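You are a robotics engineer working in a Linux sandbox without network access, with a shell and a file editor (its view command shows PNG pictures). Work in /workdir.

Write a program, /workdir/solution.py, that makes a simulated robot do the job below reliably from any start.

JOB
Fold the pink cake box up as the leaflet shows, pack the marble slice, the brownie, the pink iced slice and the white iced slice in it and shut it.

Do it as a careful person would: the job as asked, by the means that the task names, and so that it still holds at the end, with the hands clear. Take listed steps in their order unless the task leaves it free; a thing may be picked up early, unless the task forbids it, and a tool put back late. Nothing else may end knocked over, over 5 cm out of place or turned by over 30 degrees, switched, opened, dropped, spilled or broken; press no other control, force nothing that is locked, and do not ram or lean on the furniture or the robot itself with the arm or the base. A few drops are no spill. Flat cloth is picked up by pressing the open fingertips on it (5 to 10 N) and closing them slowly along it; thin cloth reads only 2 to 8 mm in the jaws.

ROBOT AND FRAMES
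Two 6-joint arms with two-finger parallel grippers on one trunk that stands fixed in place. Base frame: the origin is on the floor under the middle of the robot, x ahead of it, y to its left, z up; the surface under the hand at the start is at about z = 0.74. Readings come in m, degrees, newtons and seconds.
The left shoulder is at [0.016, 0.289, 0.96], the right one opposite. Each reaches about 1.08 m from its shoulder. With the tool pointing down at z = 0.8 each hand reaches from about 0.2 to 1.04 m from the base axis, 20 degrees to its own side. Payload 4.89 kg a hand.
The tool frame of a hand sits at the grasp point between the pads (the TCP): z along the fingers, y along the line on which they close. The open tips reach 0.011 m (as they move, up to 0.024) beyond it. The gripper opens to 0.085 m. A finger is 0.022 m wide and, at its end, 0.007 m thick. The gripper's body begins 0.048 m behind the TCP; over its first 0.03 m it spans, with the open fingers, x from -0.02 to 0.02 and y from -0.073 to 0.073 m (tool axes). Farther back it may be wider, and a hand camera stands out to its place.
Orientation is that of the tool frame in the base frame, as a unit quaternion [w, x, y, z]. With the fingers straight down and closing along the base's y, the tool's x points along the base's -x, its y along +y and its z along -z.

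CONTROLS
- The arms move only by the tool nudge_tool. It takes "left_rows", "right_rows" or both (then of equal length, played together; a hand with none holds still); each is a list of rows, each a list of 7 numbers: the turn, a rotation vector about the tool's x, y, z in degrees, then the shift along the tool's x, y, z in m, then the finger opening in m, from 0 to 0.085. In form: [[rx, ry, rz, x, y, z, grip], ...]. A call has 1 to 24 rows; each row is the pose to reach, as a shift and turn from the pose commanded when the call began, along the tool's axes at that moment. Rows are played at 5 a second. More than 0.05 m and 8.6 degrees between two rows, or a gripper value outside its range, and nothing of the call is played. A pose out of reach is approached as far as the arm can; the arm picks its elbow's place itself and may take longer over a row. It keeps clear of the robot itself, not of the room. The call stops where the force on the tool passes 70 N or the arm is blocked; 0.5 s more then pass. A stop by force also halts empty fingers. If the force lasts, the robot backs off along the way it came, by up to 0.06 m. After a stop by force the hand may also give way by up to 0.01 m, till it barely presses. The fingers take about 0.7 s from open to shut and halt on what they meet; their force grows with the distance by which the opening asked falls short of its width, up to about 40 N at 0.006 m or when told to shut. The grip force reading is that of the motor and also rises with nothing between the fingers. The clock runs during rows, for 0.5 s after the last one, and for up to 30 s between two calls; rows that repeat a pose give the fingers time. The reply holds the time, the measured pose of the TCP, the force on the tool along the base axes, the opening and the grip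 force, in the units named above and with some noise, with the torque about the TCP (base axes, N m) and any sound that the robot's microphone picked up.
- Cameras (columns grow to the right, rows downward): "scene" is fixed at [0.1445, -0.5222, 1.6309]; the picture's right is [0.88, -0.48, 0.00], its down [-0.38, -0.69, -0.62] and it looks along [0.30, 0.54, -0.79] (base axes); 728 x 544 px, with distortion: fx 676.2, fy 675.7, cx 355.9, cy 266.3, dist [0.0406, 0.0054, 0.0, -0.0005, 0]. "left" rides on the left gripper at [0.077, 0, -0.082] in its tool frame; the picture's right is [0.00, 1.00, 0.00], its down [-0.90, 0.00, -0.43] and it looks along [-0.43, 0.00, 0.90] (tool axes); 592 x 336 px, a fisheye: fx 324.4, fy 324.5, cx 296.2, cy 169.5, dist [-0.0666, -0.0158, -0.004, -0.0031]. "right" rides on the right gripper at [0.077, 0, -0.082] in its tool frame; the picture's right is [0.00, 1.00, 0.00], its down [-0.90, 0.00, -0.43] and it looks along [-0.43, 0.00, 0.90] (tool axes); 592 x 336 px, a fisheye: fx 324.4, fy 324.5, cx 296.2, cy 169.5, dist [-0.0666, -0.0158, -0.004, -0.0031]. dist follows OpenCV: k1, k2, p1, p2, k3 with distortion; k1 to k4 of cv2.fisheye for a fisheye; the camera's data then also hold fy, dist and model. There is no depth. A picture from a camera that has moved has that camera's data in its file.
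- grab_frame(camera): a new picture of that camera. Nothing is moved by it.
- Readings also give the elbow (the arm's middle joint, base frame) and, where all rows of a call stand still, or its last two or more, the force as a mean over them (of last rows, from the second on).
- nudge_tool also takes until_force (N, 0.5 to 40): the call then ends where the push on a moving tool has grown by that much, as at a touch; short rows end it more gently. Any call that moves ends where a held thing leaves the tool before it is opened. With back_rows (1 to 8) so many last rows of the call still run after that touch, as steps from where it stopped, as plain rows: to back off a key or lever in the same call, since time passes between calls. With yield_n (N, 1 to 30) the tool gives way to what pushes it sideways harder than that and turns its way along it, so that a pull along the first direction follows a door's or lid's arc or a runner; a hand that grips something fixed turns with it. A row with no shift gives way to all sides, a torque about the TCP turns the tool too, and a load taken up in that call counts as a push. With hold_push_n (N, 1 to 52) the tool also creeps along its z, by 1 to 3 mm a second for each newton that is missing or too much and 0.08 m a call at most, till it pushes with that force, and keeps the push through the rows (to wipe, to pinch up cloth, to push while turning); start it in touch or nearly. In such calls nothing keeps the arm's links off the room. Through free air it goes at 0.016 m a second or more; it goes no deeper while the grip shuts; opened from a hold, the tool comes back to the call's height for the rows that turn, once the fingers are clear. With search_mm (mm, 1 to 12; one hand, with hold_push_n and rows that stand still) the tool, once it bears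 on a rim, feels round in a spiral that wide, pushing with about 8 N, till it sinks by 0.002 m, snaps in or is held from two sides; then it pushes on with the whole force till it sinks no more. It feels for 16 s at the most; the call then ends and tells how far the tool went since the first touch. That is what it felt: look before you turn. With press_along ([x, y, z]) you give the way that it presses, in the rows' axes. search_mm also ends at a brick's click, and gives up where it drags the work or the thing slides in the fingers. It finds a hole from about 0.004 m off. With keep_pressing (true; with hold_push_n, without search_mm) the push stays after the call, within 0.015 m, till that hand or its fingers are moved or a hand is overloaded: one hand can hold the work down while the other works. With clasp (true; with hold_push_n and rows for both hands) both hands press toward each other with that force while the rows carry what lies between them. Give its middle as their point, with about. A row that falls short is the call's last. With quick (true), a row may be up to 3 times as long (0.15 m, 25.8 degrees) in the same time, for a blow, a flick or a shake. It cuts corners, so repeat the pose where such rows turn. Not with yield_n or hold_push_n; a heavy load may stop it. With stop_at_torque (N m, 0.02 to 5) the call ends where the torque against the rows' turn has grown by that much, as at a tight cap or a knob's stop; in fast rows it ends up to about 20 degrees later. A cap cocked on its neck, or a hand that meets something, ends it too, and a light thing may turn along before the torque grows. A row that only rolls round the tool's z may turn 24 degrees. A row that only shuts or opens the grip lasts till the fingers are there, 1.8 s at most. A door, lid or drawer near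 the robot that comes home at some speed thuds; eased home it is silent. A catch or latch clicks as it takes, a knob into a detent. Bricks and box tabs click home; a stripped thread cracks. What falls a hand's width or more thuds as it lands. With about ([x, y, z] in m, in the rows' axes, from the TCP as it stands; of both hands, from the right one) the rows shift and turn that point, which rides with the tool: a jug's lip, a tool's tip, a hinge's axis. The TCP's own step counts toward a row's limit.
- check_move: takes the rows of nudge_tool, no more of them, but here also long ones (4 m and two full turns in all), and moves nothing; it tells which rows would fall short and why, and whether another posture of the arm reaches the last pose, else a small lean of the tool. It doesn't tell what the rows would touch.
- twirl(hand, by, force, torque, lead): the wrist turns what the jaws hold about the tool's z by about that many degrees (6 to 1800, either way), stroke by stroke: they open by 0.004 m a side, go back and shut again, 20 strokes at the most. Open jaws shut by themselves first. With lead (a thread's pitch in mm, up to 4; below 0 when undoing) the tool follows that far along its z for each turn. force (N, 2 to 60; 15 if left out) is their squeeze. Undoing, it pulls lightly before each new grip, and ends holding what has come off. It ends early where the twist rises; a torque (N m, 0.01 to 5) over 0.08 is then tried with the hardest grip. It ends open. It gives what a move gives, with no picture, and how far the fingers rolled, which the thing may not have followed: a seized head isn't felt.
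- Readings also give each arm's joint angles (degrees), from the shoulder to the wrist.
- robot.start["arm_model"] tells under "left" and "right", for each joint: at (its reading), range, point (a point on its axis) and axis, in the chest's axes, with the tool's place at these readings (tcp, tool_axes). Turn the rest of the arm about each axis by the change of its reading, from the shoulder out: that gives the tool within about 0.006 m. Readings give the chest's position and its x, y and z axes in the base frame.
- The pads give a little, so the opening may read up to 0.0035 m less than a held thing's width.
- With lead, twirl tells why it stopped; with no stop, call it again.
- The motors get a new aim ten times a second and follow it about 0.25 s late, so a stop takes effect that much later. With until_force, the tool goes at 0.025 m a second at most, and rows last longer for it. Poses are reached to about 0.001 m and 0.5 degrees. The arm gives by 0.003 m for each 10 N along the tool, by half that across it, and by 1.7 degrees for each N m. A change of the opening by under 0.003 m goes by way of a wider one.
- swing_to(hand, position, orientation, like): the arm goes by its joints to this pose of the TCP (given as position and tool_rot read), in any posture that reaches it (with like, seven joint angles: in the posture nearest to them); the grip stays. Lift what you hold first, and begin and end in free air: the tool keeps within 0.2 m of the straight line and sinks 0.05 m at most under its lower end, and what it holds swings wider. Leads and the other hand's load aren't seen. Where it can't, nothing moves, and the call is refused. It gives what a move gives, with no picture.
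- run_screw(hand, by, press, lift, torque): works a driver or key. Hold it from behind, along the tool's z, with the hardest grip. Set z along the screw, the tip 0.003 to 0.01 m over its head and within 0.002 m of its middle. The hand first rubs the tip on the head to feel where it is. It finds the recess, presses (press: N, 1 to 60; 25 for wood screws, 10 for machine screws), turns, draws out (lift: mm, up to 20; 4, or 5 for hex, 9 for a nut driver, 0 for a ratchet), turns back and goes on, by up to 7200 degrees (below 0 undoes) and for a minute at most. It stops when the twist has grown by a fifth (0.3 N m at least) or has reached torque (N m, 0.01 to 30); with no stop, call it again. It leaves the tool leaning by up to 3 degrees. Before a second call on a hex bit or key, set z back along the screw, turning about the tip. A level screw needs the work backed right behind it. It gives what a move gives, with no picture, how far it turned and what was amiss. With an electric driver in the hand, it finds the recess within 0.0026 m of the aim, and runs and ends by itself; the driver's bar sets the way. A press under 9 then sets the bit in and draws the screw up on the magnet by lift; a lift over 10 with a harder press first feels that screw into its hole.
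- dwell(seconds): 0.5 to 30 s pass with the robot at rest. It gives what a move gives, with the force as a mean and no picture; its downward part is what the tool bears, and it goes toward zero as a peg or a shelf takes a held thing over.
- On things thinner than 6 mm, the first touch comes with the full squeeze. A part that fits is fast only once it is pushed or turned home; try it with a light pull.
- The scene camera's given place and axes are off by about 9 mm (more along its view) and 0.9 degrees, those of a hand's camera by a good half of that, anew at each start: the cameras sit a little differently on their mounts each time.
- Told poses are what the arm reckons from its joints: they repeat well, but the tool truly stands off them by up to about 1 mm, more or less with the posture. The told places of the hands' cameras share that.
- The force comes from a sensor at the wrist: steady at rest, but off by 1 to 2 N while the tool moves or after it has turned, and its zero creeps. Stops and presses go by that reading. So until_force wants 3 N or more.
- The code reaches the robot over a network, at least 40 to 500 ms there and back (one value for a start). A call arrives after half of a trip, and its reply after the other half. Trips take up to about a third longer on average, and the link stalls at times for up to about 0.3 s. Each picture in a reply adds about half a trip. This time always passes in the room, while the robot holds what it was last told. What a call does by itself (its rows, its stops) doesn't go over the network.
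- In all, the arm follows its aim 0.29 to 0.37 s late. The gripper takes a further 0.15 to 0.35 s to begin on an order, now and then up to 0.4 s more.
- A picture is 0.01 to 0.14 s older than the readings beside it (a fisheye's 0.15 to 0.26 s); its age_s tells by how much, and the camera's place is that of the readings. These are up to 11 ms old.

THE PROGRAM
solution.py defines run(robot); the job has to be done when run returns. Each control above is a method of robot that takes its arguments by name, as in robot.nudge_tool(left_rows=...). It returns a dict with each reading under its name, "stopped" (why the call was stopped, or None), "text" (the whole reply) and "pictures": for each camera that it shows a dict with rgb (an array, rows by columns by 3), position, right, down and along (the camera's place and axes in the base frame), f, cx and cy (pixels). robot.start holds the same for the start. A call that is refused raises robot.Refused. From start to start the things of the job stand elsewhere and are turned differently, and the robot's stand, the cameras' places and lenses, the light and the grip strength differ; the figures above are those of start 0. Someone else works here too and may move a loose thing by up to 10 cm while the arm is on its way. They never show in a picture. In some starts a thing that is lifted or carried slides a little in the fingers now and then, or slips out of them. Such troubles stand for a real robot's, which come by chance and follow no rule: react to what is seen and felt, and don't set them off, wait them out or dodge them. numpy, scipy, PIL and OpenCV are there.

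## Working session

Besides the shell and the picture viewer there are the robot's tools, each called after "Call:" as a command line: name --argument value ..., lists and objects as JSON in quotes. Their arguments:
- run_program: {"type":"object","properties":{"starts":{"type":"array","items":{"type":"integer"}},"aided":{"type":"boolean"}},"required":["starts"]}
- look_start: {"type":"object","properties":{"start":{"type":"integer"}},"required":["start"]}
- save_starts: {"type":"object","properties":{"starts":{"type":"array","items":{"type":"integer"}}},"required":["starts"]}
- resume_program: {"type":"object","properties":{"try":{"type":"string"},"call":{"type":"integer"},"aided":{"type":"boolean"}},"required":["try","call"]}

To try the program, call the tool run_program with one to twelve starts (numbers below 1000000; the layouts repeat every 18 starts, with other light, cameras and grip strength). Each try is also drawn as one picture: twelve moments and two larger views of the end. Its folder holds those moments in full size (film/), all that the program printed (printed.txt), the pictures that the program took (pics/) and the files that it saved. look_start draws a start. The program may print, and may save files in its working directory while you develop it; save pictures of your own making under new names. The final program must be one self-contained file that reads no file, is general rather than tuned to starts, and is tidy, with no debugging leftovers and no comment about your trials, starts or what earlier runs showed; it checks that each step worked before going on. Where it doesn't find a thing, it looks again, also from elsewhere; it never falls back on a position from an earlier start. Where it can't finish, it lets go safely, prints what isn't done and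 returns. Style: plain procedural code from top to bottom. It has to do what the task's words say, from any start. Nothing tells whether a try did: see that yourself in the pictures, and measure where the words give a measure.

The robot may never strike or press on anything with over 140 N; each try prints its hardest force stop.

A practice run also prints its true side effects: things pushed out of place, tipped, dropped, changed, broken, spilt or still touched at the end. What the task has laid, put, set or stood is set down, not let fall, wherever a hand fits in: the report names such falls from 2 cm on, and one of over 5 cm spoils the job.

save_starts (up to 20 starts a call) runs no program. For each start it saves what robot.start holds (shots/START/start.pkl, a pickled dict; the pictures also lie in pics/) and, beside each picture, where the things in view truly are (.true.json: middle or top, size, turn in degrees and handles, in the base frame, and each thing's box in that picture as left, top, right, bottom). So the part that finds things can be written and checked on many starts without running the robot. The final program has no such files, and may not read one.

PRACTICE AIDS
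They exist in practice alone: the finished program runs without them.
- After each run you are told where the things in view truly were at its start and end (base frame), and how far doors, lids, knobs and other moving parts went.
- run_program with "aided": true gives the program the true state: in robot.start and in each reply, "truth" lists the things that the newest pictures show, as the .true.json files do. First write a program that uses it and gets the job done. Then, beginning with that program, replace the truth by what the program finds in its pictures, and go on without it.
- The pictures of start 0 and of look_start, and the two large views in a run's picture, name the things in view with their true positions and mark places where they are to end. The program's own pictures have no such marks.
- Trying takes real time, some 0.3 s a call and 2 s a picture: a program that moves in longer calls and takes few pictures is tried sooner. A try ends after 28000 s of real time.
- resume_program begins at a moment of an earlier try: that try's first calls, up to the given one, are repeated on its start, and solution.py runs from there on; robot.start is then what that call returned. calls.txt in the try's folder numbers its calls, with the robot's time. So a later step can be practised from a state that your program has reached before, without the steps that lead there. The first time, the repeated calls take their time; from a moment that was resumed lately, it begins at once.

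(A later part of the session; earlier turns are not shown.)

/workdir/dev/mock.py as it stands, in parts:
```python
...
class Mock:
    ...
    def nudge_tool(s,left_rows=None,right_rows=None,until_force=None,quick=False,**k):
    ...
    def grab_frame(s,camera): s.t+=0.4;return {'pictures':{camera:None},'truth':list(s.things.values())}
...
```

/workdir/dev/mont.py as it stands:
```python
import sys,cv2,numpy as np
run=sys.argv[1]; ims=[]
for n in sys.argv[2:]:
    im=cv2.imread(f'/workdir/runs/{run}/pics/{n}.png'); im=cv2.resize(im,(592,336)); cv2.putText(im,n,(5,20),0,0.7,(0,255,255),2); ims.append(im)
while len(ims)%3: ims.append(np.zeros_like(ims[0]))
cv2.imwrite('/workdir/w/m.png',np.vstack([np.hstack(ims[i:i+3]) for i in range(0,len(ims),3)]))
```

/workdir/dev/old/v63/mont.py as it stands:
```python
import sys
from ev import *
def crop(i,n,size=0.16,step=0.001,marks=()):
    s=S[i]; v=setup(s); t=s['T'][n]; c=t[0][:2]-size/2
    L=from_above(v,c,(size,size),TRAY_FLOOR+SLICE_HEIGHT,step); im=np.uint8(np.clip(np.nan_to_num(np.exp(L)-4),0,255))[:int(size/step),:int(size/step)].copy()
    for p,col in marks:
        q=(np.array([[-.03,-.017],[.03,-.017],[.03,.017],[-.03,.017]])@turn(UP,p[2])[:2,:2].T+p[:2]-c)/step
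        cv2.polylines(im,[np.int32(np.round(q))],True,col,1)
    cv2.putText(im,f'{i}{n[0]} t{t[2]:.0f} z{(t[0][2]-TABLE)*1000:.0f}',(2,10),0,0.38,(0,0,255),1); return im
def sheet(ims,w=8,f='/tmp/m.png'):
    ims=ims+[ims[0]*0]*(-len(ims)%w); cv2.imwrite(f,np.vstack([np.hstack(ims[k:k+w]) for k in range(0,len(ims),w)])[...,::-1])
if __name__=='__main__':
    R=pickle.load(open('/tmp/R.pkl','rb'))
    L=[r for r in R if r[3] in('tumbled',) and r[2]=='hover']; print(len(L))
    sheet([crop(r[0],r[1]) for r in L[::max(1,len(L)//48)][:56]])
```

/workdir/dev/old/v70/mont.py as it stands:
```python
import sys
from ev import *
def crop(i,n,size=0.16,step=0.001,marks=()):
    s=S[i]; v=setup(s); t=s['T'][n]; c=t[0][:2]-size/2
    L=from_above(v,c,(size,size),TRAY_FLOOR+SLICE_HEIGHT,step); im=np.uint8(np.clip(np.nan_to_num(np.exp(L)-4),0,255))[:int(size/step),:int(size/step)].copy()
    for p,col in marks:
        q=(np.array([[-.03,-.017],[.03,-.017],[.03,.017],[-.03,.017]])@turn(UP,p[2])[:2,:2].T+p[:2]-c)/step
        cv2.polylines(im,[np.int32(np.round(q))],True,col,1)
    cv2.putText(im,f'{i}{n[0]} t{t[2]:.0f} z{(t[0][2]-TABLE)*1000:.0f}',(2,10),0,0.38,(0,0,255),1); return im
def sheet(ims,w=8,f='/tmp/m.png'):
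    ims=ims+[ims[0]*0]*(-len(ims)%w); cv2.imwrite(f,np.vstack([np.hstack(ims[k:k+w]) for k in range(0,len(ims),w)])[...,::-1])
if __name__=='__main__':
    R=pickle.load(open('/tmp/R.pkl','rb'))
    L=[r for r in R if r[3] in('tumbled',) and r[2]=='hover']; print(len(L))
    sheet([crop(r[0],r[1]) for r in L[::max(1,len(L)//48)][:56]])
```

View /workdir/w/m.png

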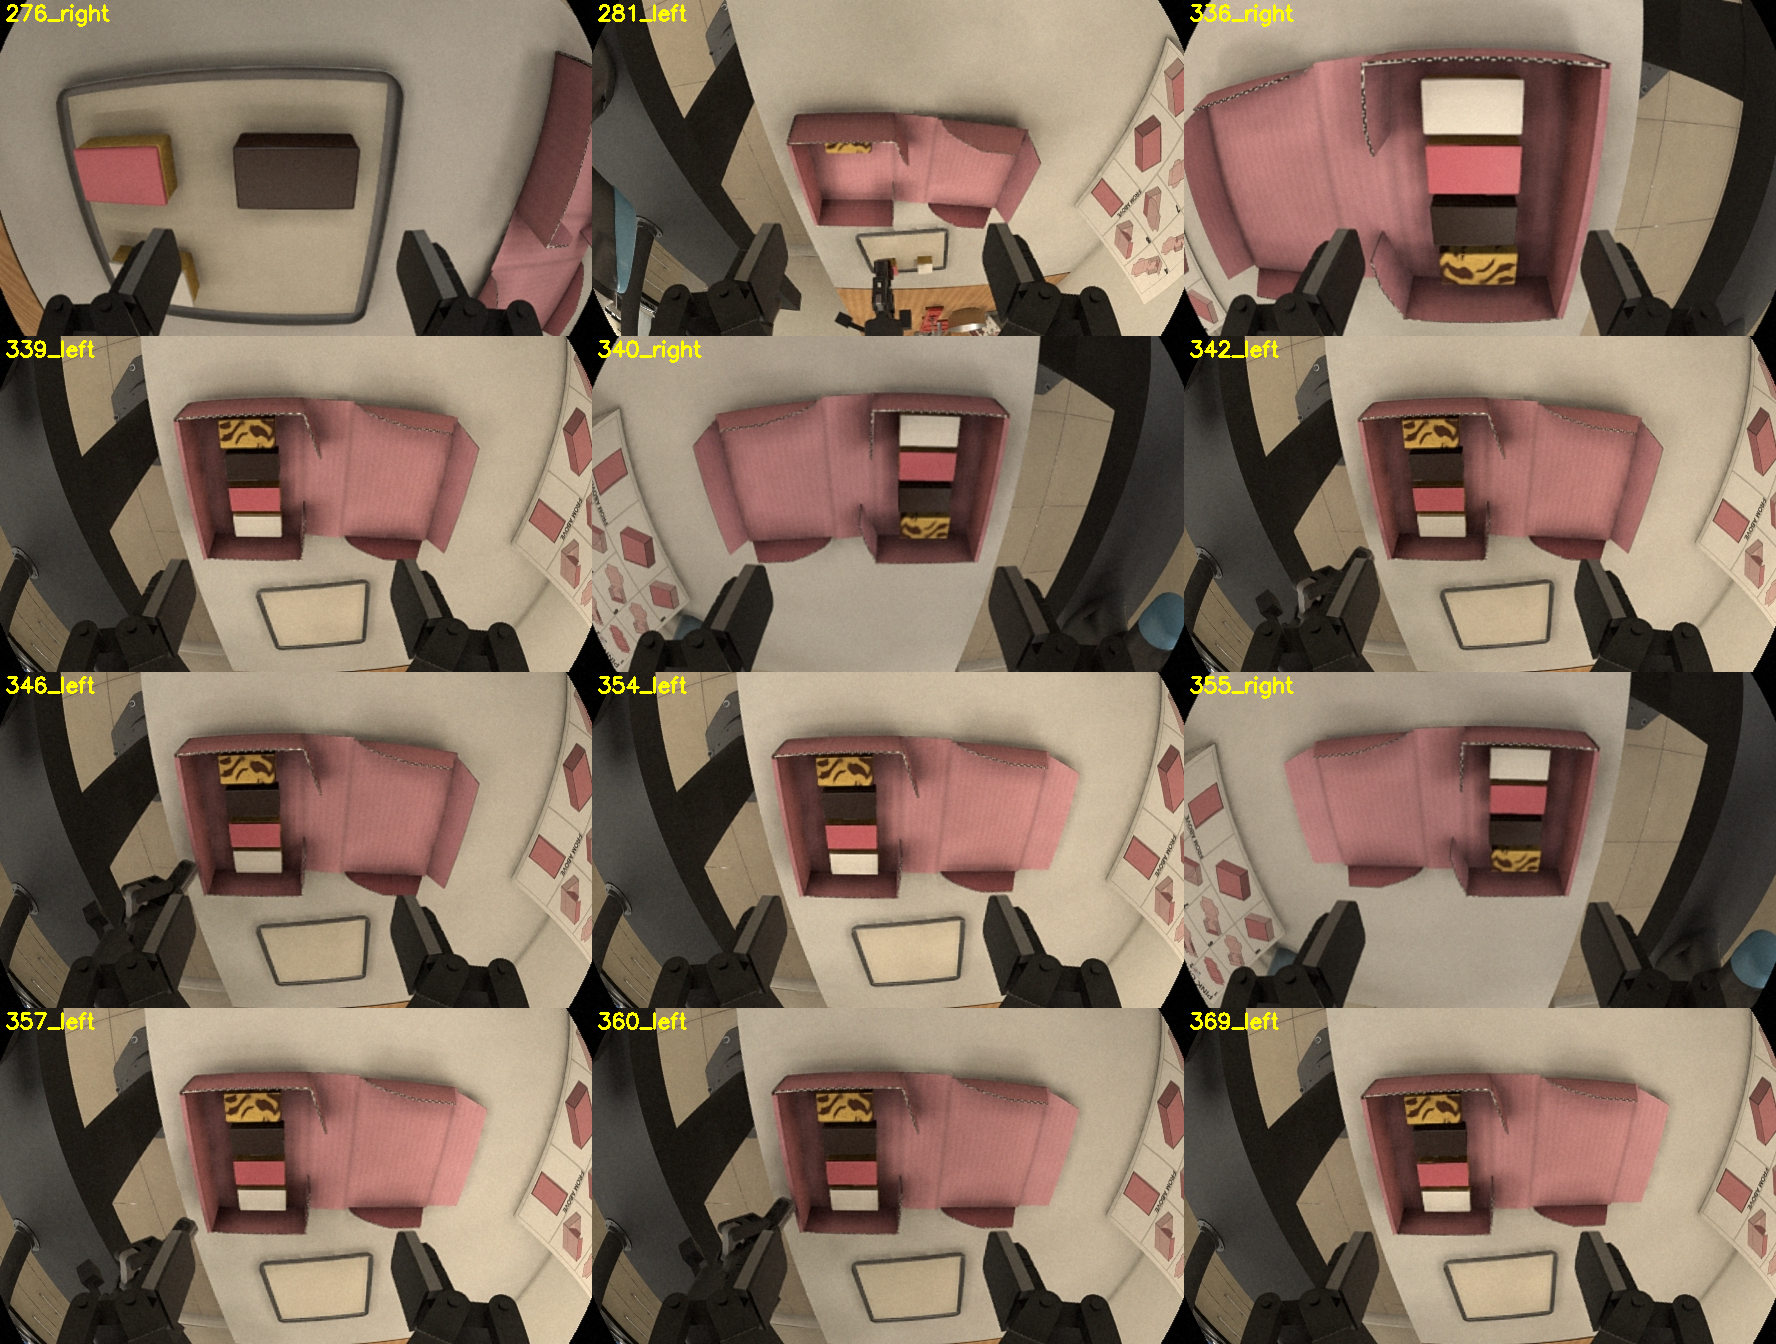

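```bash
cd /workdir; python3 dev/mont.py 082_start56 133_left 179_left 180_right 189_left 190_right 207_left 208_right 221_left 222_right 234_left 250_left 251_right; sed -n '140,190p' runs/082_start56/calls.txt | awk '{printf "%s:%s:%s  ", $1,$2,substr($4,1,1)}'
```

```text
140:266.6:n  141:268.1:n  142:270.4:n  143:272.8:n  144:276.4:n  145:279.3:n  146:280.5:d  147:280.7:g  148:281.0:g  149:285.0:n  150:285.2:g  151:288.8:n  152:291.3:n  153:293.8:n  154:296.3:n  155:297.5:d  156:297.7:g  157:298.0:g  158:300.9:n  159:301.1:g  160:304.5:n  161:306.5:n  162:310.4:n  163:312.3:n  164:314.8:n  165:317.7:n  166:323.4:d  167:325.9:n  168:328.4:n  169:330.9:n  170:334.0:n  171:335.2:d  172:335.4:g  173:335.7:g  174:339.3:n  175:339.5:g  176:342.9:n  177:346.3:n  178:351.8:n  179:357.5:d  180:360.8:n  181:363.3:n  182:366.4:n  183:367.6:d  184:367.9:g  185:368.2:g  186:371.7:n  187:371.9:g  188:375.5:n  189:379.8:n  190:385.3:n  
```

View /workdir/w/m.png

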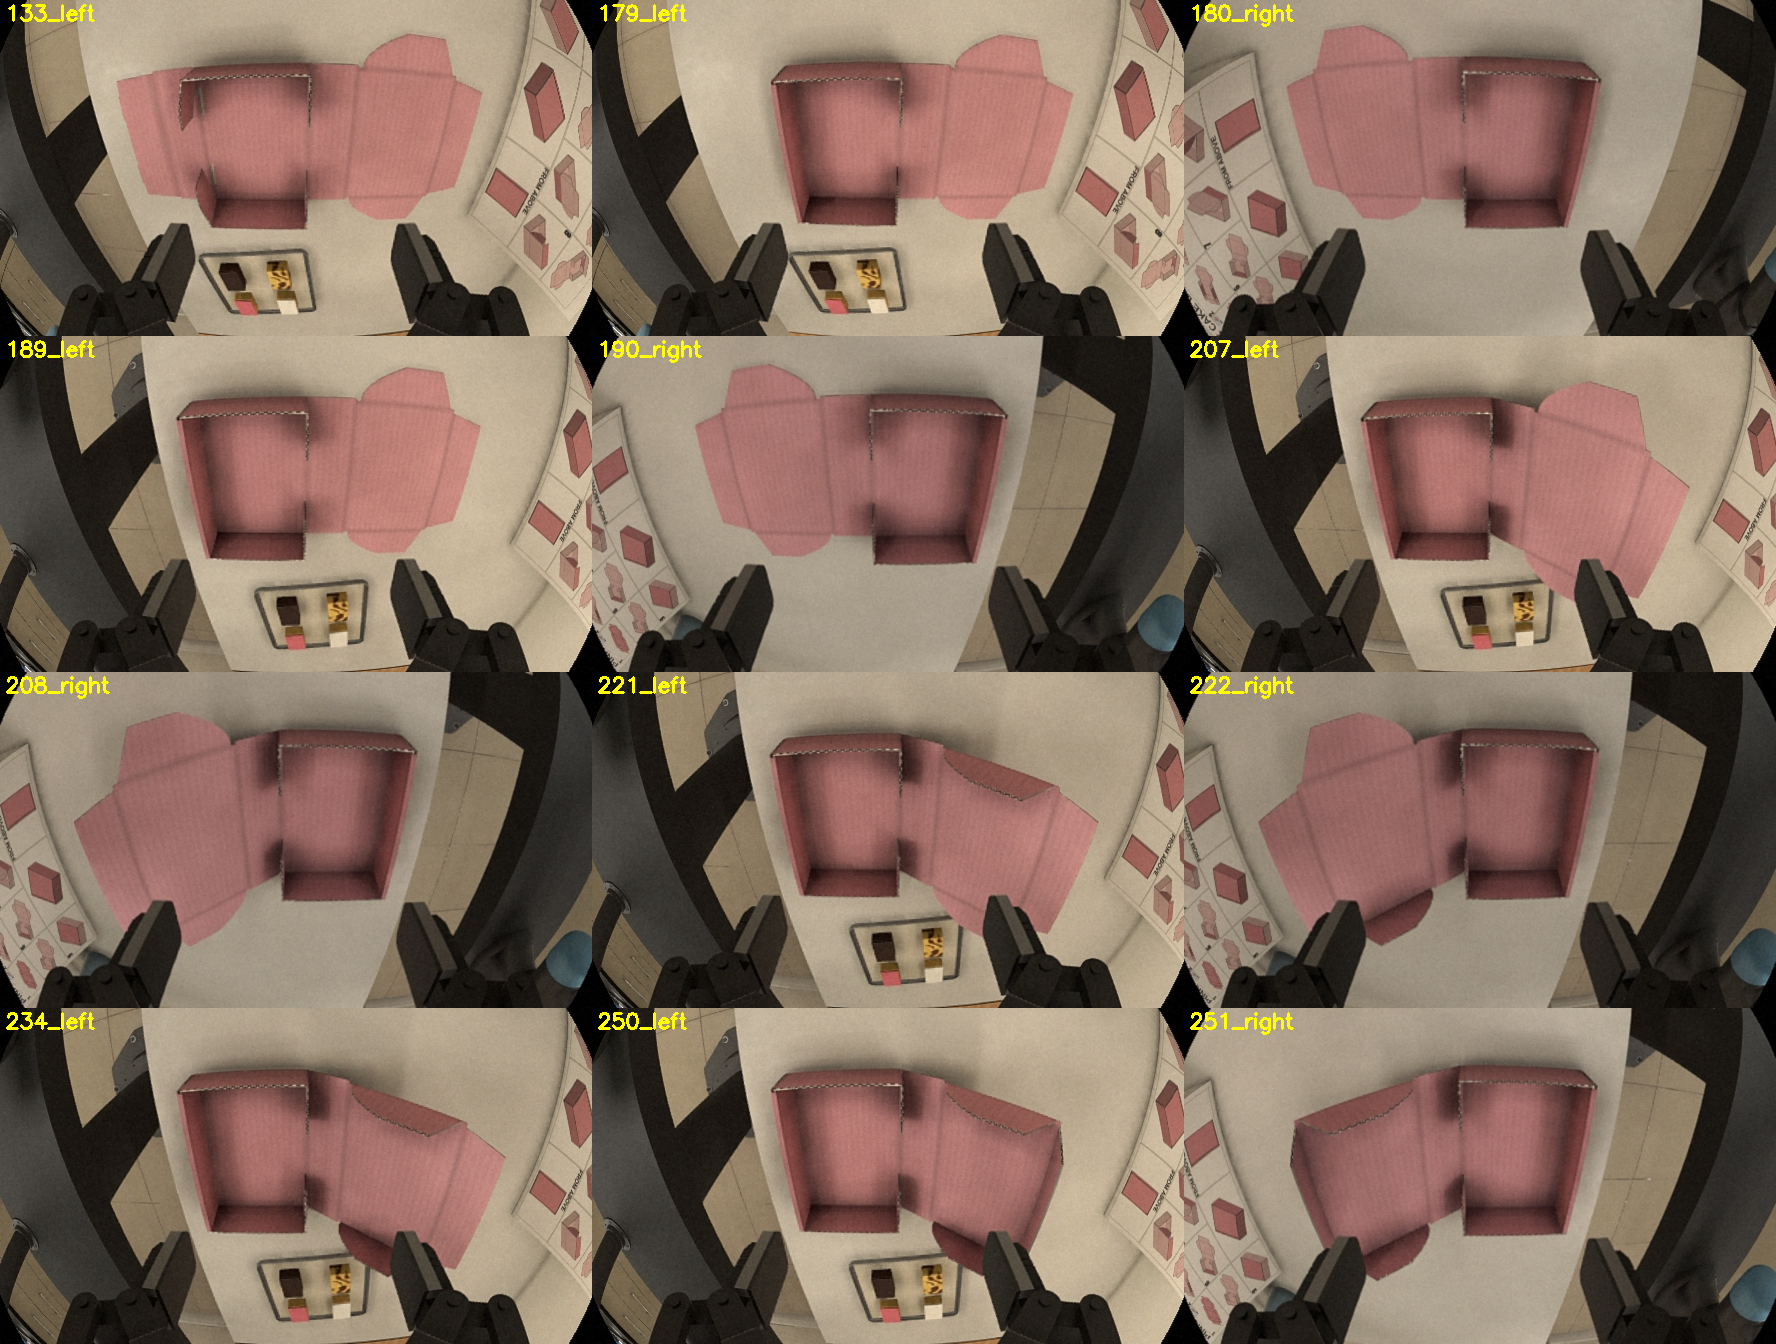

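```bash
cd /workdir; python3 dev/mont.py 082_start56 255_right 261_left 264_left 271_right 281_left 284_left
```

```text
(no output)
```

View /workdir/w/m.png

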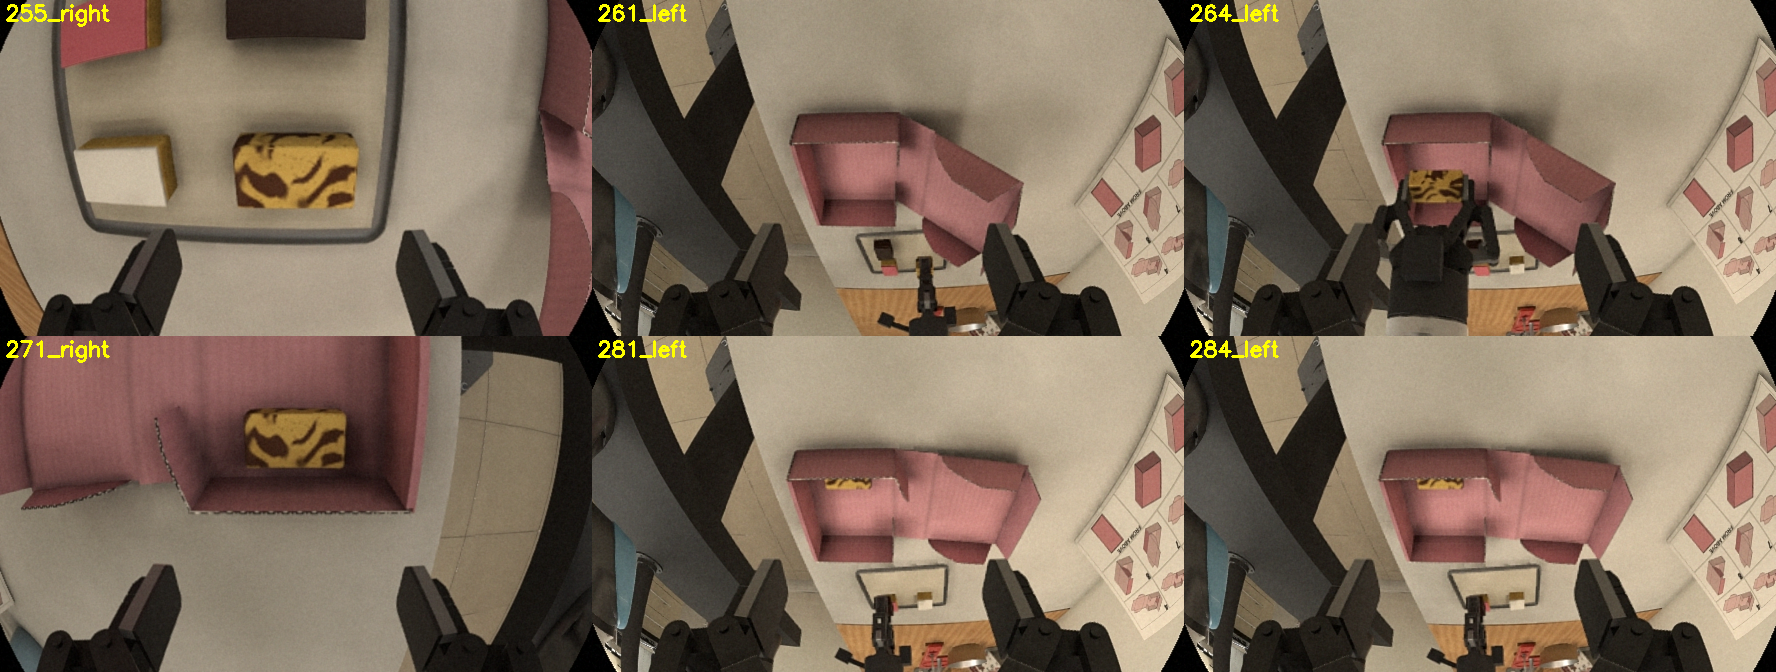

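```bash
cd /workdir; cat > solution.py <<'E'
def run(robot):
    r = robot.start
    for k, v in r.items():
        if k not in ('pictures', 'truth', 'text', 'arm_model'): print(k, v)
    seen = {}
    for cam in ('scene', 'left', 'right'):
        r = robot.grab_frame(camera=cam)
        for t in r.get('truth') or []:
            seen[t['name']] = t
    for t in seen.values():
        print(t['name'], t.get('centre'), t.get('now'), t.get('yaw'), t.get('tilt'))
E
```

```text
(no output)
```

Call:
resume_program --try "082_start56" --call 166 --aided true

```text
start 56: the program ran to its end; ended at 325 s after 3 calls; force stops 0; side effects: slice box front is still touched; slice box inner is still touched; slice box lid is still touched; picture: runs/083_start56/film.png
truly, at the start (base frame, m): pink cake box middle [0.513, 0.166, 0.741], turned -90.0 degrees; marble slice middle [0.541, -0.116, 0.755], turned -173.0 degrees; pink cake box inside top [0.514, 0.166, 0.742], turned -90.0 degrees; brownie middle [0.458, -0.126, 0.755], turned -173.0 degrees; pink iced slice middle [0.469, -0.225, 0.755], turned -173.0 degrees; white iced slice middle [0.553, -0.215, 0.755], turned -173.0 degrees; pink cake box lid middle [0.691, 0.165, 0.741], turned to 0.0 degrees (shut 90.0, open 0.0); pink cake box back wall middle [0.604, 0.165, 0.741], turned to -0.0 degrees (shut 90.0, open 0.0); pink cake box left lid wing middle [0.695, 0.277, 0.741], turned to 0.0 degrees (shut 90.0, open 0.0); pink cake box left back ear middle [0.604, 0.287, 0.741], turned to 0.0 degrees (shut 90.0, open 0.0); pink cake box lid flap middle [0.774, 0.164, 0.741], turned to -0.0 degrees (shut 90.0, open 0.0); pink cake box right lid wing middle [0.693, 0.053, 0.741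], turned to 0.0 degrees (shut 90.0, open 0.0); pink cake box left side middle [0.514, 0.288, 0.741], turned to -0.0 degrees (shut 90.0, open 0.0); pink cake box right back ear middle [0.602, 0.044, 0.741], turned to 0.0 degrees (shut 90.0, open 0.0); pink cake box right side middle [0.512, 0.044, 0.741], turned to -0.0 degrees (shut 90.0, open 0.0); box leaflet middle [0.959, 0.209, 0.873], turned -93.0 degrees
truly, at the end (base frame, m): pink cake box middle [0.418, 0.14, 0.741], turned -91.0 degrees; marble slice middle [0.541, -0.116, 0.755], turned -173.0 degrees; pink cake box inside top [0.42, 0.14, 0.742], turned -91.0 degrees; brownie middle [0.458, -0.126, 0.755], turned -173.0 degrees; pink iced slice middle [0.469, -0.225, 0.755], turned -173.0 degrees; white iced slice middle [0.553, -0.215, 0.755], turned -173.0 degrees; pink cake box wall top middle [0.356, 0.14, 0.793], turned to 85.8 degrees (shut 90.0, open 0.0); pink cake box inner wall middle [0.358, 0.14, 0.768], turned to 94.8 degrees (shut 90.0, open 0.0); pink cake box front wall middle [0.354, 0.14, 0.767], turned to 90.0 degrees (shut 90.0, open 0.0); pink cake box right front ear middle [0.355, 0.073, 0.767], turned to 89.6 degrees (shut 90.0, open 0.0); pink cake box left lid wing middle [0.484, 0.251, 0.858], turned to 1.3 degrees (shut 90.0, open 0.0); pink cake box lid middle [0.483, 0.139, 0.855], turned to 0.7 degrees (shut 90.0, open 0.0); pink cake box lid flap middle [0.482, 0.138, 0.937], turned to -0.1 degrees (shut 90.0, open 0.0); pink cake box right side middle [0.417, 0.043, 0.767], turned to 89.2 degrees (shut 90.0, open 0.0); pink cake box left front ear middle [0.357, 0.207, 0.768], turned to 89.6 degrees (shut 90.0, open 0.0); pink cake box left back ear middle [0.482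, 0.207, 0.768], turned to 89.6 degrees (shut 90.0, open 0.0)
truly, parts that move: pink cake box lid turns from 90 (shut) to 0 (open) degrees: 0 at the start, -0.8 to 11.2 on the way, 0.7 at the end; pink cake box back wall turns from 90 (shut) to 0 (open) degrees: -0 at the start, -2.3 to 0.2 on the way, -2.3 at the end; pink cake box left lid wing turns from 90 (shut) to 0 (open) degrees: 0 at the start, 0 to 2.5 on the way, 1.3 at the end; pink cake box left back ear turns from 90 (shut) to 0 (open) degrees: 0 at the start, -10.3 to 156.7 on the way, 89.6 at the end; pink cake box lid flap turns from 90 (shut) to 0 (open) degrees: -0 at the start, -0.1 to 0.2 on the way, -0.1 at the end; pink cake box right lid wing turns from 90 (shut) to 0 (open) degrees: 0 at the start, 0 to 0.2 on the way, 0.2 at the end; pink cake box left side turns from 90 (shut) to 0 (open) degrees: -0 at the start, -0 to 142.8 on the way, 89.2 at the end; pink cake box right back ear turns from 90 (shut) to 0 (open) degrees: 0 at the start, -9.9 to 157.6 on the way, 89.9 at the end
stopped None
clock 323.4
left_position [0.4831, 0.2131, 0.8938]
left_tool_rot [0.343, 0.621, 0.616, -0.344]
left_ft_force [1.5, -1.4, 0.9]
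left_mean force [1.52, -1.15, 0.77]
left_torque [0.3, -0.15, -0.16]
left_gripper_width 0.002
left_grip_force 36.7
left_joint angles [-18.2, 10.2, 0.0, 132.4, 115.4, 36.4, -122.6]
left_elbow [0.133, 0.437, 1.3779]
right_position [0.3559, 0.111, 0.7871]
right_tool_rot [0.0, -0.704, 0.71, 0.001]
right_ft_force [-2.6, -2.0, 3.9]
right_mean force [-2.57, -2.3, 4.03]
right_torque [-0.1, -0.13, -0.09]
right_gripper_width 0.0065
right_grip_force 42.8
right_joint angles [48.1, 32.5, 0.0, 105.0, 137.5, 89.9, -41.4]
right_elbow [0.208, -0.2451, 1.318]
chest position [-0.0001, 0.0001, 0.9601]
chest axes [[1.0, 0.0, 0.0001], [0.0, 1.0, 0.0], [-0.0001, 0.0, 1.0]]
pink cake box [0.418, 0.14, 0.741] None -91.0 0
marble slice [0.541, -0.116, 0.755] None -173.0 0
pink cake box inside None None -91.0 None
brownie [0.458, -0.126, 0.755] None -173.0 0
pink iced slice [0.469, -0.225, 0.755] None -173.0 0
white iced slice [0.553, -0.215, 0.755] None -173.0 0
pink cake box wall top [0.356, 0.14, 0.793] 85.8 None None
pink cake box inner wall [0.358, 0.14, 0.768] 94.8 None None
pink cake box front wall [0.354, 0.14, 0.767] 90.0 None None
pink cake box right front ear [0.355, 0.073, 0.767] 89.6 None None
pink cake box left lid wing [0.484, 0.251, 0.858] 1.3 None None
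pink cake box lid [0.483, 0.139, 0.855] 0.7 None None
pink cake box lid flap [0.482, 0.138, 0.937] -0.1 None None
pink cake box right side [0.417, 0.043, 0.767] 89.2 None None
pink cake box left front ear [0.357, 0.207, 0.768] 89.6 None None
pink cake box left back ear [0.482, 0.207, 0.768] 89.6 None None
```

Call:
resume_program --try "082_start56" --call 225 --aided true

```text
start 56: the program ran to its end; ended at 466 s after 3 calls; force stops 0; side effects: bx marble is still touched; slice box inner is still touched; slice box left back ear is still touched; picture: runs/084_start56/film.png
truly, at the start (base frame, m): pink cake box middle [0.513, 0.166, 0.741], turned -90.0 degrees; marble slice middle [0.541, -0.116, 0.755], turned -173.0 degrees; pink cake box inside top [0.514, 0.166, 0.742], turned -90.0 degrees; brownie middle [0.458, -0.126, 0.755], turned -173.0 degrees; pink iced slice middle [0.469, -0.225, 0.755], turned -173.0 degrees; white iced slice middle [0.553, -0.215, 0.755], turned -173.0 degrees; pink cake box lid middle [0.691, 0.165, 0.741], turned to 0.0 degrees (shut 90.0, open 0.0); pink cake box back wall middle [0.604, 0.165, 0.741], turned to -0.0 degrees (shut 90.0, open 0.0); pink cake box left lid wing middle [0.695, 0.277, 0.741], turned to 0.0 degrees (shut 90.0, open 0.0); pink cake box left back ear middle [0.604, 0.287, 0.741], turned to 0.0 degrees (shut 90.0, open 0.0); pink cake box lid flap middle [0.774, 0.164, 0.741], turned to -0.0 degrees (shut 90.0, open 0.0); pink cake box right lid wing middle [0.693, 0.053, 0.741], turned to 0.0 degrees (shut 90.0, open 0.0); pink cake box left side middle [0.514, 0.288, 0.741], turned to -0.0 degrees (shut 90.0, open 0.0); pink cake box right back ear middle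 [0.602, 0.044, 0.741], turned to 0.0 degrees (shut 90.0, open 0.0); pink cake box right side middle [0.512, 0.044, 0.741], turned to -0.0 degrees (shut 90.0, open 0.0); box leaflet middle [0.959, 0.209, 0.873], turned -93.0 degrees
truly, at the end (base frame, m): pink cake box middle [0.419, 0.141, 0.741], turned -91.0 degrees; marble slice middle [0.421, 0.205, 0.754], turned -91.0 degrees; pink cake box inside top [0.42, 0.141, 0.742], turned -91.0 degrees; brownie middle [0.458, -0.126, 0.755], turned -173.0 degrees; pink iced slice middle [0.469, -0.225, 0.755], turned -173.0 degrees; white iced slice middle [0.553, -0.215, 0.755], turned -173.0 degrees; pink cake box left side middle [0.42, 0.237, 0.767], turned to 89.1 degrees (shut 90.0, open 0.0); pink cake box left back ear middle [0.484, 0.209, 0.767], turned to 85.7 degrees (shut 90.0, open 0.0); pink cake box left front ear middle [0.357, 0.209, 0.767], turned to 89.6 degrees (shut 90.0, open 0.0); pink cake box inner wall middle [0.359, 0.142, 0.768], turned to 95.0 degrees (shut 90.0, open 0.0); pink cake box front wall middle [0.354, 0.142, 0.767], turned to 89.5 degrees (shut 90.0, open 0.0); pink cake box wall top middle [0.356, 0.142, 0.793], turned to 84.2 degrees (shut 90.0, open 0.0); pink cake box back wall middle [0.504, 0.14, 0.757], turned to 37.4 degrees (shut 90.0, open 0.0); pink cake box right back ear middle [0.481, 0.072, 0.767], turned to 89.8 degrees (shut 90.0, open 0.0); pink cake box left lid wing middle [0.565, 0.231, 0.827], turned to 93.9 degrees (shut 90.0, open 0.0); pink cake box right side middle [0.418, 0.045, 0.767], turned to 89.1 degrees (shut 90.0, open 0.0)
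truly, parts that move: pink cake box lid turns from 90 (shut) to 0 (open) degrees: 0 at the start, -0.9 to 0.8 on the way, 0.2 at the end; pink cake box back wall turns from 90 (shut) to 0 (open) degrees: -0 at the start, -0 to 40.4 on the way, 37.4 at the end; pink cake box left lid wing turns from 90 (shut) to 0 (open) degrees: 0 at the start, 0 to 160 on the way, 93.9 at the end; pink cake box left back ear turns from 90 (shut) to 0 (open) degrees: 0 at the start, 0 to 89.6 on the way, 85.7 at the end; pink cake box lid flap turns from 90 (shut) to 0 (open) degrees: -0 at the start, -0.1 to 125.2 on the way, 70.6 at the end; pink cake box right lid wing turns from 90 (shut) to 0 (open) degrees: 0 at the start, 0 to 160.5 on the way, 94.5 at the end; pink cake box left side turns from 90 (shut) to 0 (open) degrees: -0 at the start, -0 to 89.2 on the way, 89.1 at the end; pink cake box right back ear turns from 90 (shut) to 0 (open) degrees: 0 at the start, 0 to 89.9 on the way, 89.8 at the end
stopped stopped in row 14 (right hand): the force on the tool changed by as much as was asked; the commanded pose now lies on the row's line, as far along as the tool got
clock 464.8
left_position [0.4706, 0.3857, 0.9995]
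left_tool_rot [0.153, 0.693, 0.688, -0.152]
left_ft_force [-0.1, -2.5, 0.5]
left_torque [0.34, -0.02, -0.02]
left_gripper_width 0.0848
left_grip_force 0.1
left_joint angles [-28.1, -9.5, 0.0, 120.2, 98.4, 68.2, -121.0]
left_elbow [0.0011, 0.381, 1.3791]
right_position [0.4217, 0.2069, 0.7632]
right_tool_rot [0.0, -0.702, 0.713, 0.001]
right_ft_force [-0.7, -0.8, 0.5]
right_torque [0.13, -0.15, 0.02]
right_gripper_width 0.06
right_grip_force 9.9
right_joint angles [49.3, 46.4, 0.0, 82.8, 129.1, 89.9, -39.8]
right_elbow [0.2551, -0.1819, 1.2529]
right joints allow a turn about the tool's z of [210.0, -130.0]
chest position [-0.0001, 0.0001, 0.9601]
chest axes [[1.0, 0.0, 0.0], [0.0, 1.0, 0.0], [0.0, 0.0, 1.0]]
stopped in row 14 (right hand) the force on the tool changed by as much as was asked; the commanded pose now lies on the row's line, as far along as the tool got
pink cake box [0.419, 0.141, 0.741] None -91.0 0
marble slice [0.421, 0.205, 0.754] None -91.0 0
pink cake box inside None None -91.0 None
brownie [0.458, -0.126, 0.755] None -173.0 0
pink iced slice [0.469, -0.225, 0.755] None -173.0 0
white iced slice [0.553, -0.215, 0.755] None -173.0 0
pink cake box left side [0.42, 0.237, 0.767] 89.1 None None
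pink cake box left back ear [0.484, 0.209, 0.767] 85.7 None None
pink cake box left front ear [0.357, 0.209, 0.767] 89.6 None None
pink cake box inner wall [0.359, 0.142, 0.768] 95.0 None None
pink cake box front wall [0.354, 0.142, 0.767] 89.5 None None
pink cake box wall top [0.356, 0.142, 0.793] 84.2 None None
pink cake box back wall [0.504, 0.14, 0.757] 37.4 None None
pink cake box right back ear [0.481, 0.072, 0.767] 89.8 None None
pink cake box right front ear [0.356, 0.075, 0.767] 89.6 None None
pink cake box left lid wing [0.565, 0.231, 0.827] 93.9 None None
pink cake box right side [0.418, 0.045, 0.767] 89.1 None None
```

```bash
cd /workdir; ls runs/084_start56/pics | tail -8
```

```text
269_scene.json
269_scene.png
270_left.json
270_left.png
271_right.json
271_right.png
```

View /workdir/runs/084_start56/film.png

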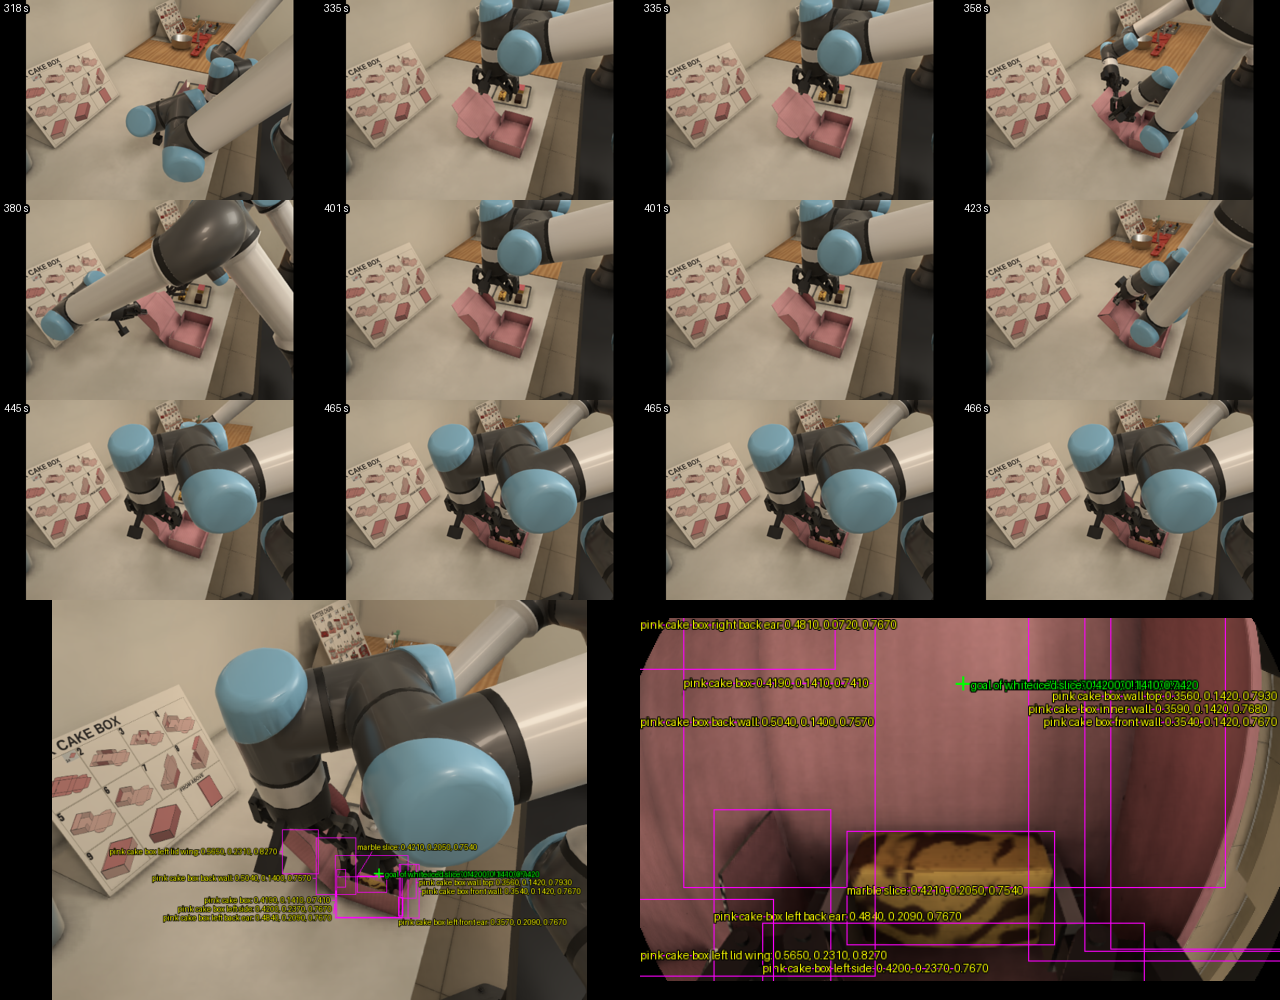

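```bash
cd /workdir/runs; for r in $(ls -d 0[6-7]*_start* | tail -45); do f=$r/log.txt; [ -f $f ] || continue; if grep -q "lbe=" $f; then echo "$r: $(grep -E 'set_down|lies_in_box' $f | grep -oE '(lbe|rbe|bw)=[-0-9]+' | tr '\n' ' ')"; fi; done | tail -30; grep -E 'set_down' $(ls -d 07*_start*/log.txt | tail -1) | head -8
```

```text
064_start31: lbe=86 rbe=86 
065_start30: 
066_start29: bw=2 bw=3 bw=2 bw=1 bw=0 rbe=70 bw=1 bw=2 lbe=87 bw=1 bw=1 lbe=88 rbe=70 bw=2 bw=1 rbe=68 rbe=69 bw=0 rbe=71 bw=1 bw=0 lbe=87 bw=1 lbe=90 lbe=89 rbe=72 rbe=73 bw=0 bw=2 lbe=88 rbe=74 bw=3 rbe=75 bw=2 lbe=87 bw=1 lbe=88 rbe=76 rbe=77 lbe=87 bw=2 rbe=77 rbe=79 
067_start34: 
068_start29: 
069_start34: 
070_start30: rbe=87 
071_start41: 
071_start42: 
071_start43: 
071_start44: 
071_start45: 
071_start46: 
072_start43: 
073_start43: 
074_start47: 
074_start48: 
074_start49: 
074_start50: 
074_start51: 
074_start52: 
075_start21: 
075_start27: bw=18 rbe=99 
075_start34: 
076_start27: 
077_start43: 
078_start43: 
079_start27: 
```

```bash
cd /workdir; cat > solution.py <<'E'
import numpy as np
def show(robot, tag, r):
    seen = {}
    for cam in ('left', 'right'):
        for t in robot.grab_frame(camera=cam).get('truth') or []:
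            seen[t['name']] = t
    print(tag, r['right_position'], r['right_gripper_width'], r['right_ft_force'], r['stopped'],
          {n.replace('pink cake box ', ''): t.get('now', t.get('centre')) for n, t in seen.items() if 'back' in n or n == 'pink cake box' or 'marble' in n})
def run(robot):
    show(robot, 'start', robot.start)
    show(robot, 'open', robot.nudge_tool(right_rows=[[0, 0, 0, 0, 0, 0, 0.065]] * 3))
    for k in range(4):
        show(robot, 'up', robot.nudge_tool(right_rows=[[0, 0, 0, 0, 0, -0.005, 0.065]]))
    show(robot, 'up', robot.nudge_tool(right_rows=[[0, 0, 0, 0, 0, -0.02, 0.065], [0, 0, 0, 0, 0, -0.05, 0.065]]))
E
```

```text
(no output)
```

Call:
resume_program --try "082_start56" --call 225 --aided true

```text
start 56: the program ran to its end; ended at 477 s after 20 calls; force stops 0; side effects: none; picture: runs/085_start56/film.png
truly, at the start (base frame, m): pink cake box middle [0.513, 0.166, 0.741], turned -90.0 degrees; marble slice middle [0.541, -0.116, 0.755], turned -173.0 degrees; pink cake box inside top [0.514, 0.166, 0.742], turned -90.0 degrees; brownie middle [0.458, -0.126, 0.755], turned -173.0 degrees; pink iced slice middle [0.469, -0.225, 0.755], turned -173.0 degrees; white iced slice middle [0.553, -0.215, 0.755], turned -173.0 degrees; pink cake box lid middle [0.691, 0.165, 0.741], turned to 0.0 degrees (shut 90.0, open 0.0); pink cake box back wall middle [0.604, 0.165, 0.741], turned to -0.0 degrees (shut 90.0, open 0.0); pink cake box left lid wing middle [0.695, 0.277, 0.741], turned to 0.0 degrees (shut 90.0, open 0.0); pink cake box left back ear middle [0.604, 0.287, 0.741], turned to 0.0 degrees (shut 90.0, open 0.0); pink cake box lid flap middle [0.774, 0.164, 0.741], turned to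 -0.0 degrees (shut 90.0, open 0.0); pink cake box right lid wing middle [0.693, 0.053, 0.741], turned to 0.0 degrees (shut 90.0, open 0.0); pink cake box left side middle [0.514, 0.288, 0.741], turned to -0.0 degrees (shut 90.0, open 0.0); pink cake box right back ear middle [0.602, 0.044, 0.741], turned to 0.0 degrees (shut 90.0, open 0.0); pink cake box right side middle [0.512, 0.044, 0.741], turned to -0.0 degrees (shut 90.0, open 0.0); box leaflet middle [0.959, 0.209, 0.873], turned -93.0 degrees
truly, at the end (base frame, m): pink cake box middle [0.415, 0.141, 0.741], turned -91.0 degrees; marble slice middle [0.419, 0.205, 0.753], turned -91.0 degrees; pink cake box inside top [0.417, 0.141, 0.742], turned -91.0 degrees; brownie middle [0.458, -0.126, 0.755], turned -173.0 degrees; pink iced slice middle [0.469, -0.225, 0.755], turned -173.0 degrees; white iced slice middle [0.553, -0.215, 0.755], turned -173.0 degrees; pink cake box left side middle [0.417, 0.238, 0.767], turned to 88.9 degrees (shut 90.0, open 0.0); pink cake box left back ear middle [0.488, 0.21, 0.767], turned to 71.3 degrees (shut 90.0, open 0.0); pink cake box left front ear middle [0.354, 0.209, 0.767], turned to 89.7 degrees (shut 90.0, open 0.0); pink cake box wall top middle [0.353, 0.142, 0.793], turned to 84.2 degrees (shut 90.0, open 0.0); pink cake box inner wall middle [0.356, 0.142, 0.768], turned to 95.0 degrees (shut 90.0, open 0.0); pink cake box front wall middle [0.351, 0.142, 0.767], turned to 89.5 degrees (shut 90.0, open 0.0); pink cake box back wall middle [0.506, 0.14, 0.745], turned to 8.8 degrees (shut 90.0, open 0.0); pink cake box right back ear middle [0.477, 0.072, 0.767], turned to 89.7 degrees (shut 90.0, open 0.0); pink cake box right side middle [0.414, 0.045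, 0.767], turned to 89.1 degrees (shut 90.0, open 0.0); pink cake box left lid wing middle [0.594, 0.23, 0.776], turned to 93.9 degrees (shut 90.0, open 0.0)
truly, parts that move: pink cake box lid turns from 90 (shut) to 0 (open) degrees: 0 at the start, 0 to 0 on the way, 0 at the end; pink cake box back wall turns from 90 (shut) to 0 (open) degrees: -0 at the start, -0 to 37.4 on the way, 8.8 at the end; pink cake box left lid wing turns from 90 (shut) to 0 (open) degrees: 0 at the start, 0 to 93.9 on the way, 93.9 at the end; pink cake box left back ear turns from 90 (shut) to 0 (open) degrees: 0 at the start, 0 to 85.7 on the way, 71.3 at the end; pink cake box lid flap turns from 90 (shut) to 0 (open) degrees: -0 at the start, -0 to -0 on the way, -0 at the end; pink cake box right lid wing turns from 90 (shut) to 0 (open) degrees: 0 at the start, 0 to 0 on the way, 0 at the end; pink cake box left side turns from 90 (shut) to 0 (open) degrees: -0 at the start, -0 to 89.1 on the way, 88.9 at the end; pink cake box right back ear turns from 90 (shut) to 0 (open) degrees: 0 at the start, 0 to 89.8 on the way, 89.7 at the end
start [0.4217, 0.2069, 0.7632] 0.06 [-0.7, -0.8, 0.5] stopped in row 14 (right hand): the force on the tool changed by as much as was asked; the commanded pose now lies on the row's line, as far along as the tool got {'pink cake box': [0.419, 0.141, 0.741], 'marble slice': [0.421, 0.205, 0.754], 'left back ear': 85.7, 'back wall': 37.4, 'right back ear': 89.8}
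open [0.4217, 0.2069, 0.7633] 0.0653 [-0.5, -0.5, -0.7] None {'pink cake box': [0.415, 0.141, 0.741], 'marble slice': [0.419, 0.205, 0.753], 'left back ear': 71.3, 'back wall': 8.8, 'right back ear': 89.7}
up [0.4218, 0.2069, 0.7683] 0.0653 [-0.6, -0.7, -0.9] None {'pink cake box': [0.415, 0.141, 0.741], 'marble slice': [0.419, 0.205, 0.753], 'left back ear': 71.3, 'back wall': 8.8, 'right back ear': 89.7}
up [0.4215, 0.2066, 0.7733] 0.0653 [-0.2, 0.1, -1.4] None {'pink cake box': [0.415, 0.141, 0.741], 'marble slice': [0.419, 0.205, 0.753], 'left back ear': 71.3, 'back wall': 8.8, 'right back ear': 89.7}
up [0.4215, 0.2065, 0.7784] 0.0653 [-0.3, -0.2, -1.6] None {'pink cake box': [0.415, 0.141, 0.741], 'marble slice': [0.419, 0.205, 0.753], 'left back ear': 71.3, 'back wall': 8.8, 'right back ear': 89.7}
up [0.4216, 0.2069, 0.7833] 0.0653 [-0.2, -0.6, -1.4] None {'pink cake box': [0.415, 0.141, 0.741], 'marble slice': [0.419, 0.205, 0.753], 'left back ear': 71.3, 'back wall': 8.8, 'right back ear': 89.7}
up [0.4214, 0.2063, 0.8333] 0.0653 [-0.9, 0.4, -1.5] None {'pink cake box': [0.415, 0.141, 0.741], 'marble slice': [0.419, 0.205, 0.753], 'left back ear': 71.3, 'back wall': 8.8, 'right back ear': 89.7}
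```

```bash
cd /workdir; for r in runs/074_start4[789] runs/064_start31 runs/070_start30; do grep -h 'set_down' $r/log.txt | grep STOP | grep -oE 'R\[[^]]*\] g[0-9./N]*' | tr '\n' ' '; echo; done; cat > solution.py <<'E'
import numpy as np
def show(robot, tag, r):
    seen = {}
    for cam in ('right',):
        for t in robot.grab_frame(camera=cam).get('truth') or []:
            seen[t['name']] = t
    print(tag, r['right_position'], r['right_gripper_width'], r['right_ft_force'],
          {n.replace('pink cake box ', ''): t.get('now', t.get('centre')) for n, t in seen.items() if 'left back' in n or 'back wall' in n or n == 'pink cake box'})
def run(robot):
    show(robot, 'start', robot.start)
    show(robot, 'up', robot.nudge_tool(right_rows=[[0, 0, 0, 0, 0, -0.009, 0.057]] * 3))
    show(robot, 'open', robot.nudge_tool(right_rows=[[0, 0, 0, 0, 0, 0, 0.065]] * 3))
    for k in range(10):
        show(robot, 'down', robot.nudge_tool(right_rows=[[0, 0, 0, 0, 0, 0.001, 0.065]] * 2))
E
```

```text
R[4.2,65.0,4.8] g60.0/10N R[2.8,21.1,7.3] g60.0/12N R[3.7,-21.5,7.0] g60.0/11N R[3.9,-64.6,6.6] g60.0/11N 
R[3.5,64.4,6.3] g60.4/11N R[3.4,21.8,6.4] g60.8/10N R[3.3,-21.2,6.1] g60.8/12N R[4.3,-64.5,6.1] g60.4/11N 
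R[3.3,64.6,6.5] g60.1/8N R[2.1,21.6,5.7] g60.1/8N R[2.5,-21.5,5.1] g60.1/8N R[2.7,-64.8,6.6] g60.1/8N 
R[62.1,-358.5,6.7] g60.1/11N R[63.4,-359.2,16.3] g60.1/11N R[3.8,64.1,6.2] g60.1/11N R[3.7,22.3,11.0] g60.1/12N R[2.4,-21.0,14.2] g60.5/11N R[145.0,-378.8,21.4] g60.5/12N R[145.4,-378.4,22.9] g60.5/11N R[145.2,-378.7,12.7] g60.5/12N R[3.4,-64.2,6.0] g60.1/12N 
R[3.7,65.0,9.6] g59.9/7N R[64.3,-311.1,21.4] g59.9/7N R[64.0,-311.1,13.6] g59.9/6N R[3.6,21.7,8.5] g59.9/7N R[63.7,-394.3,7.5] g34.0/7N R[3.6,-21.5,6.0] g59.9/7N R[62.4,-394.2,13.3] g60.3/8N R[3.8,-64.2,5.2] g59.9/8N 
```

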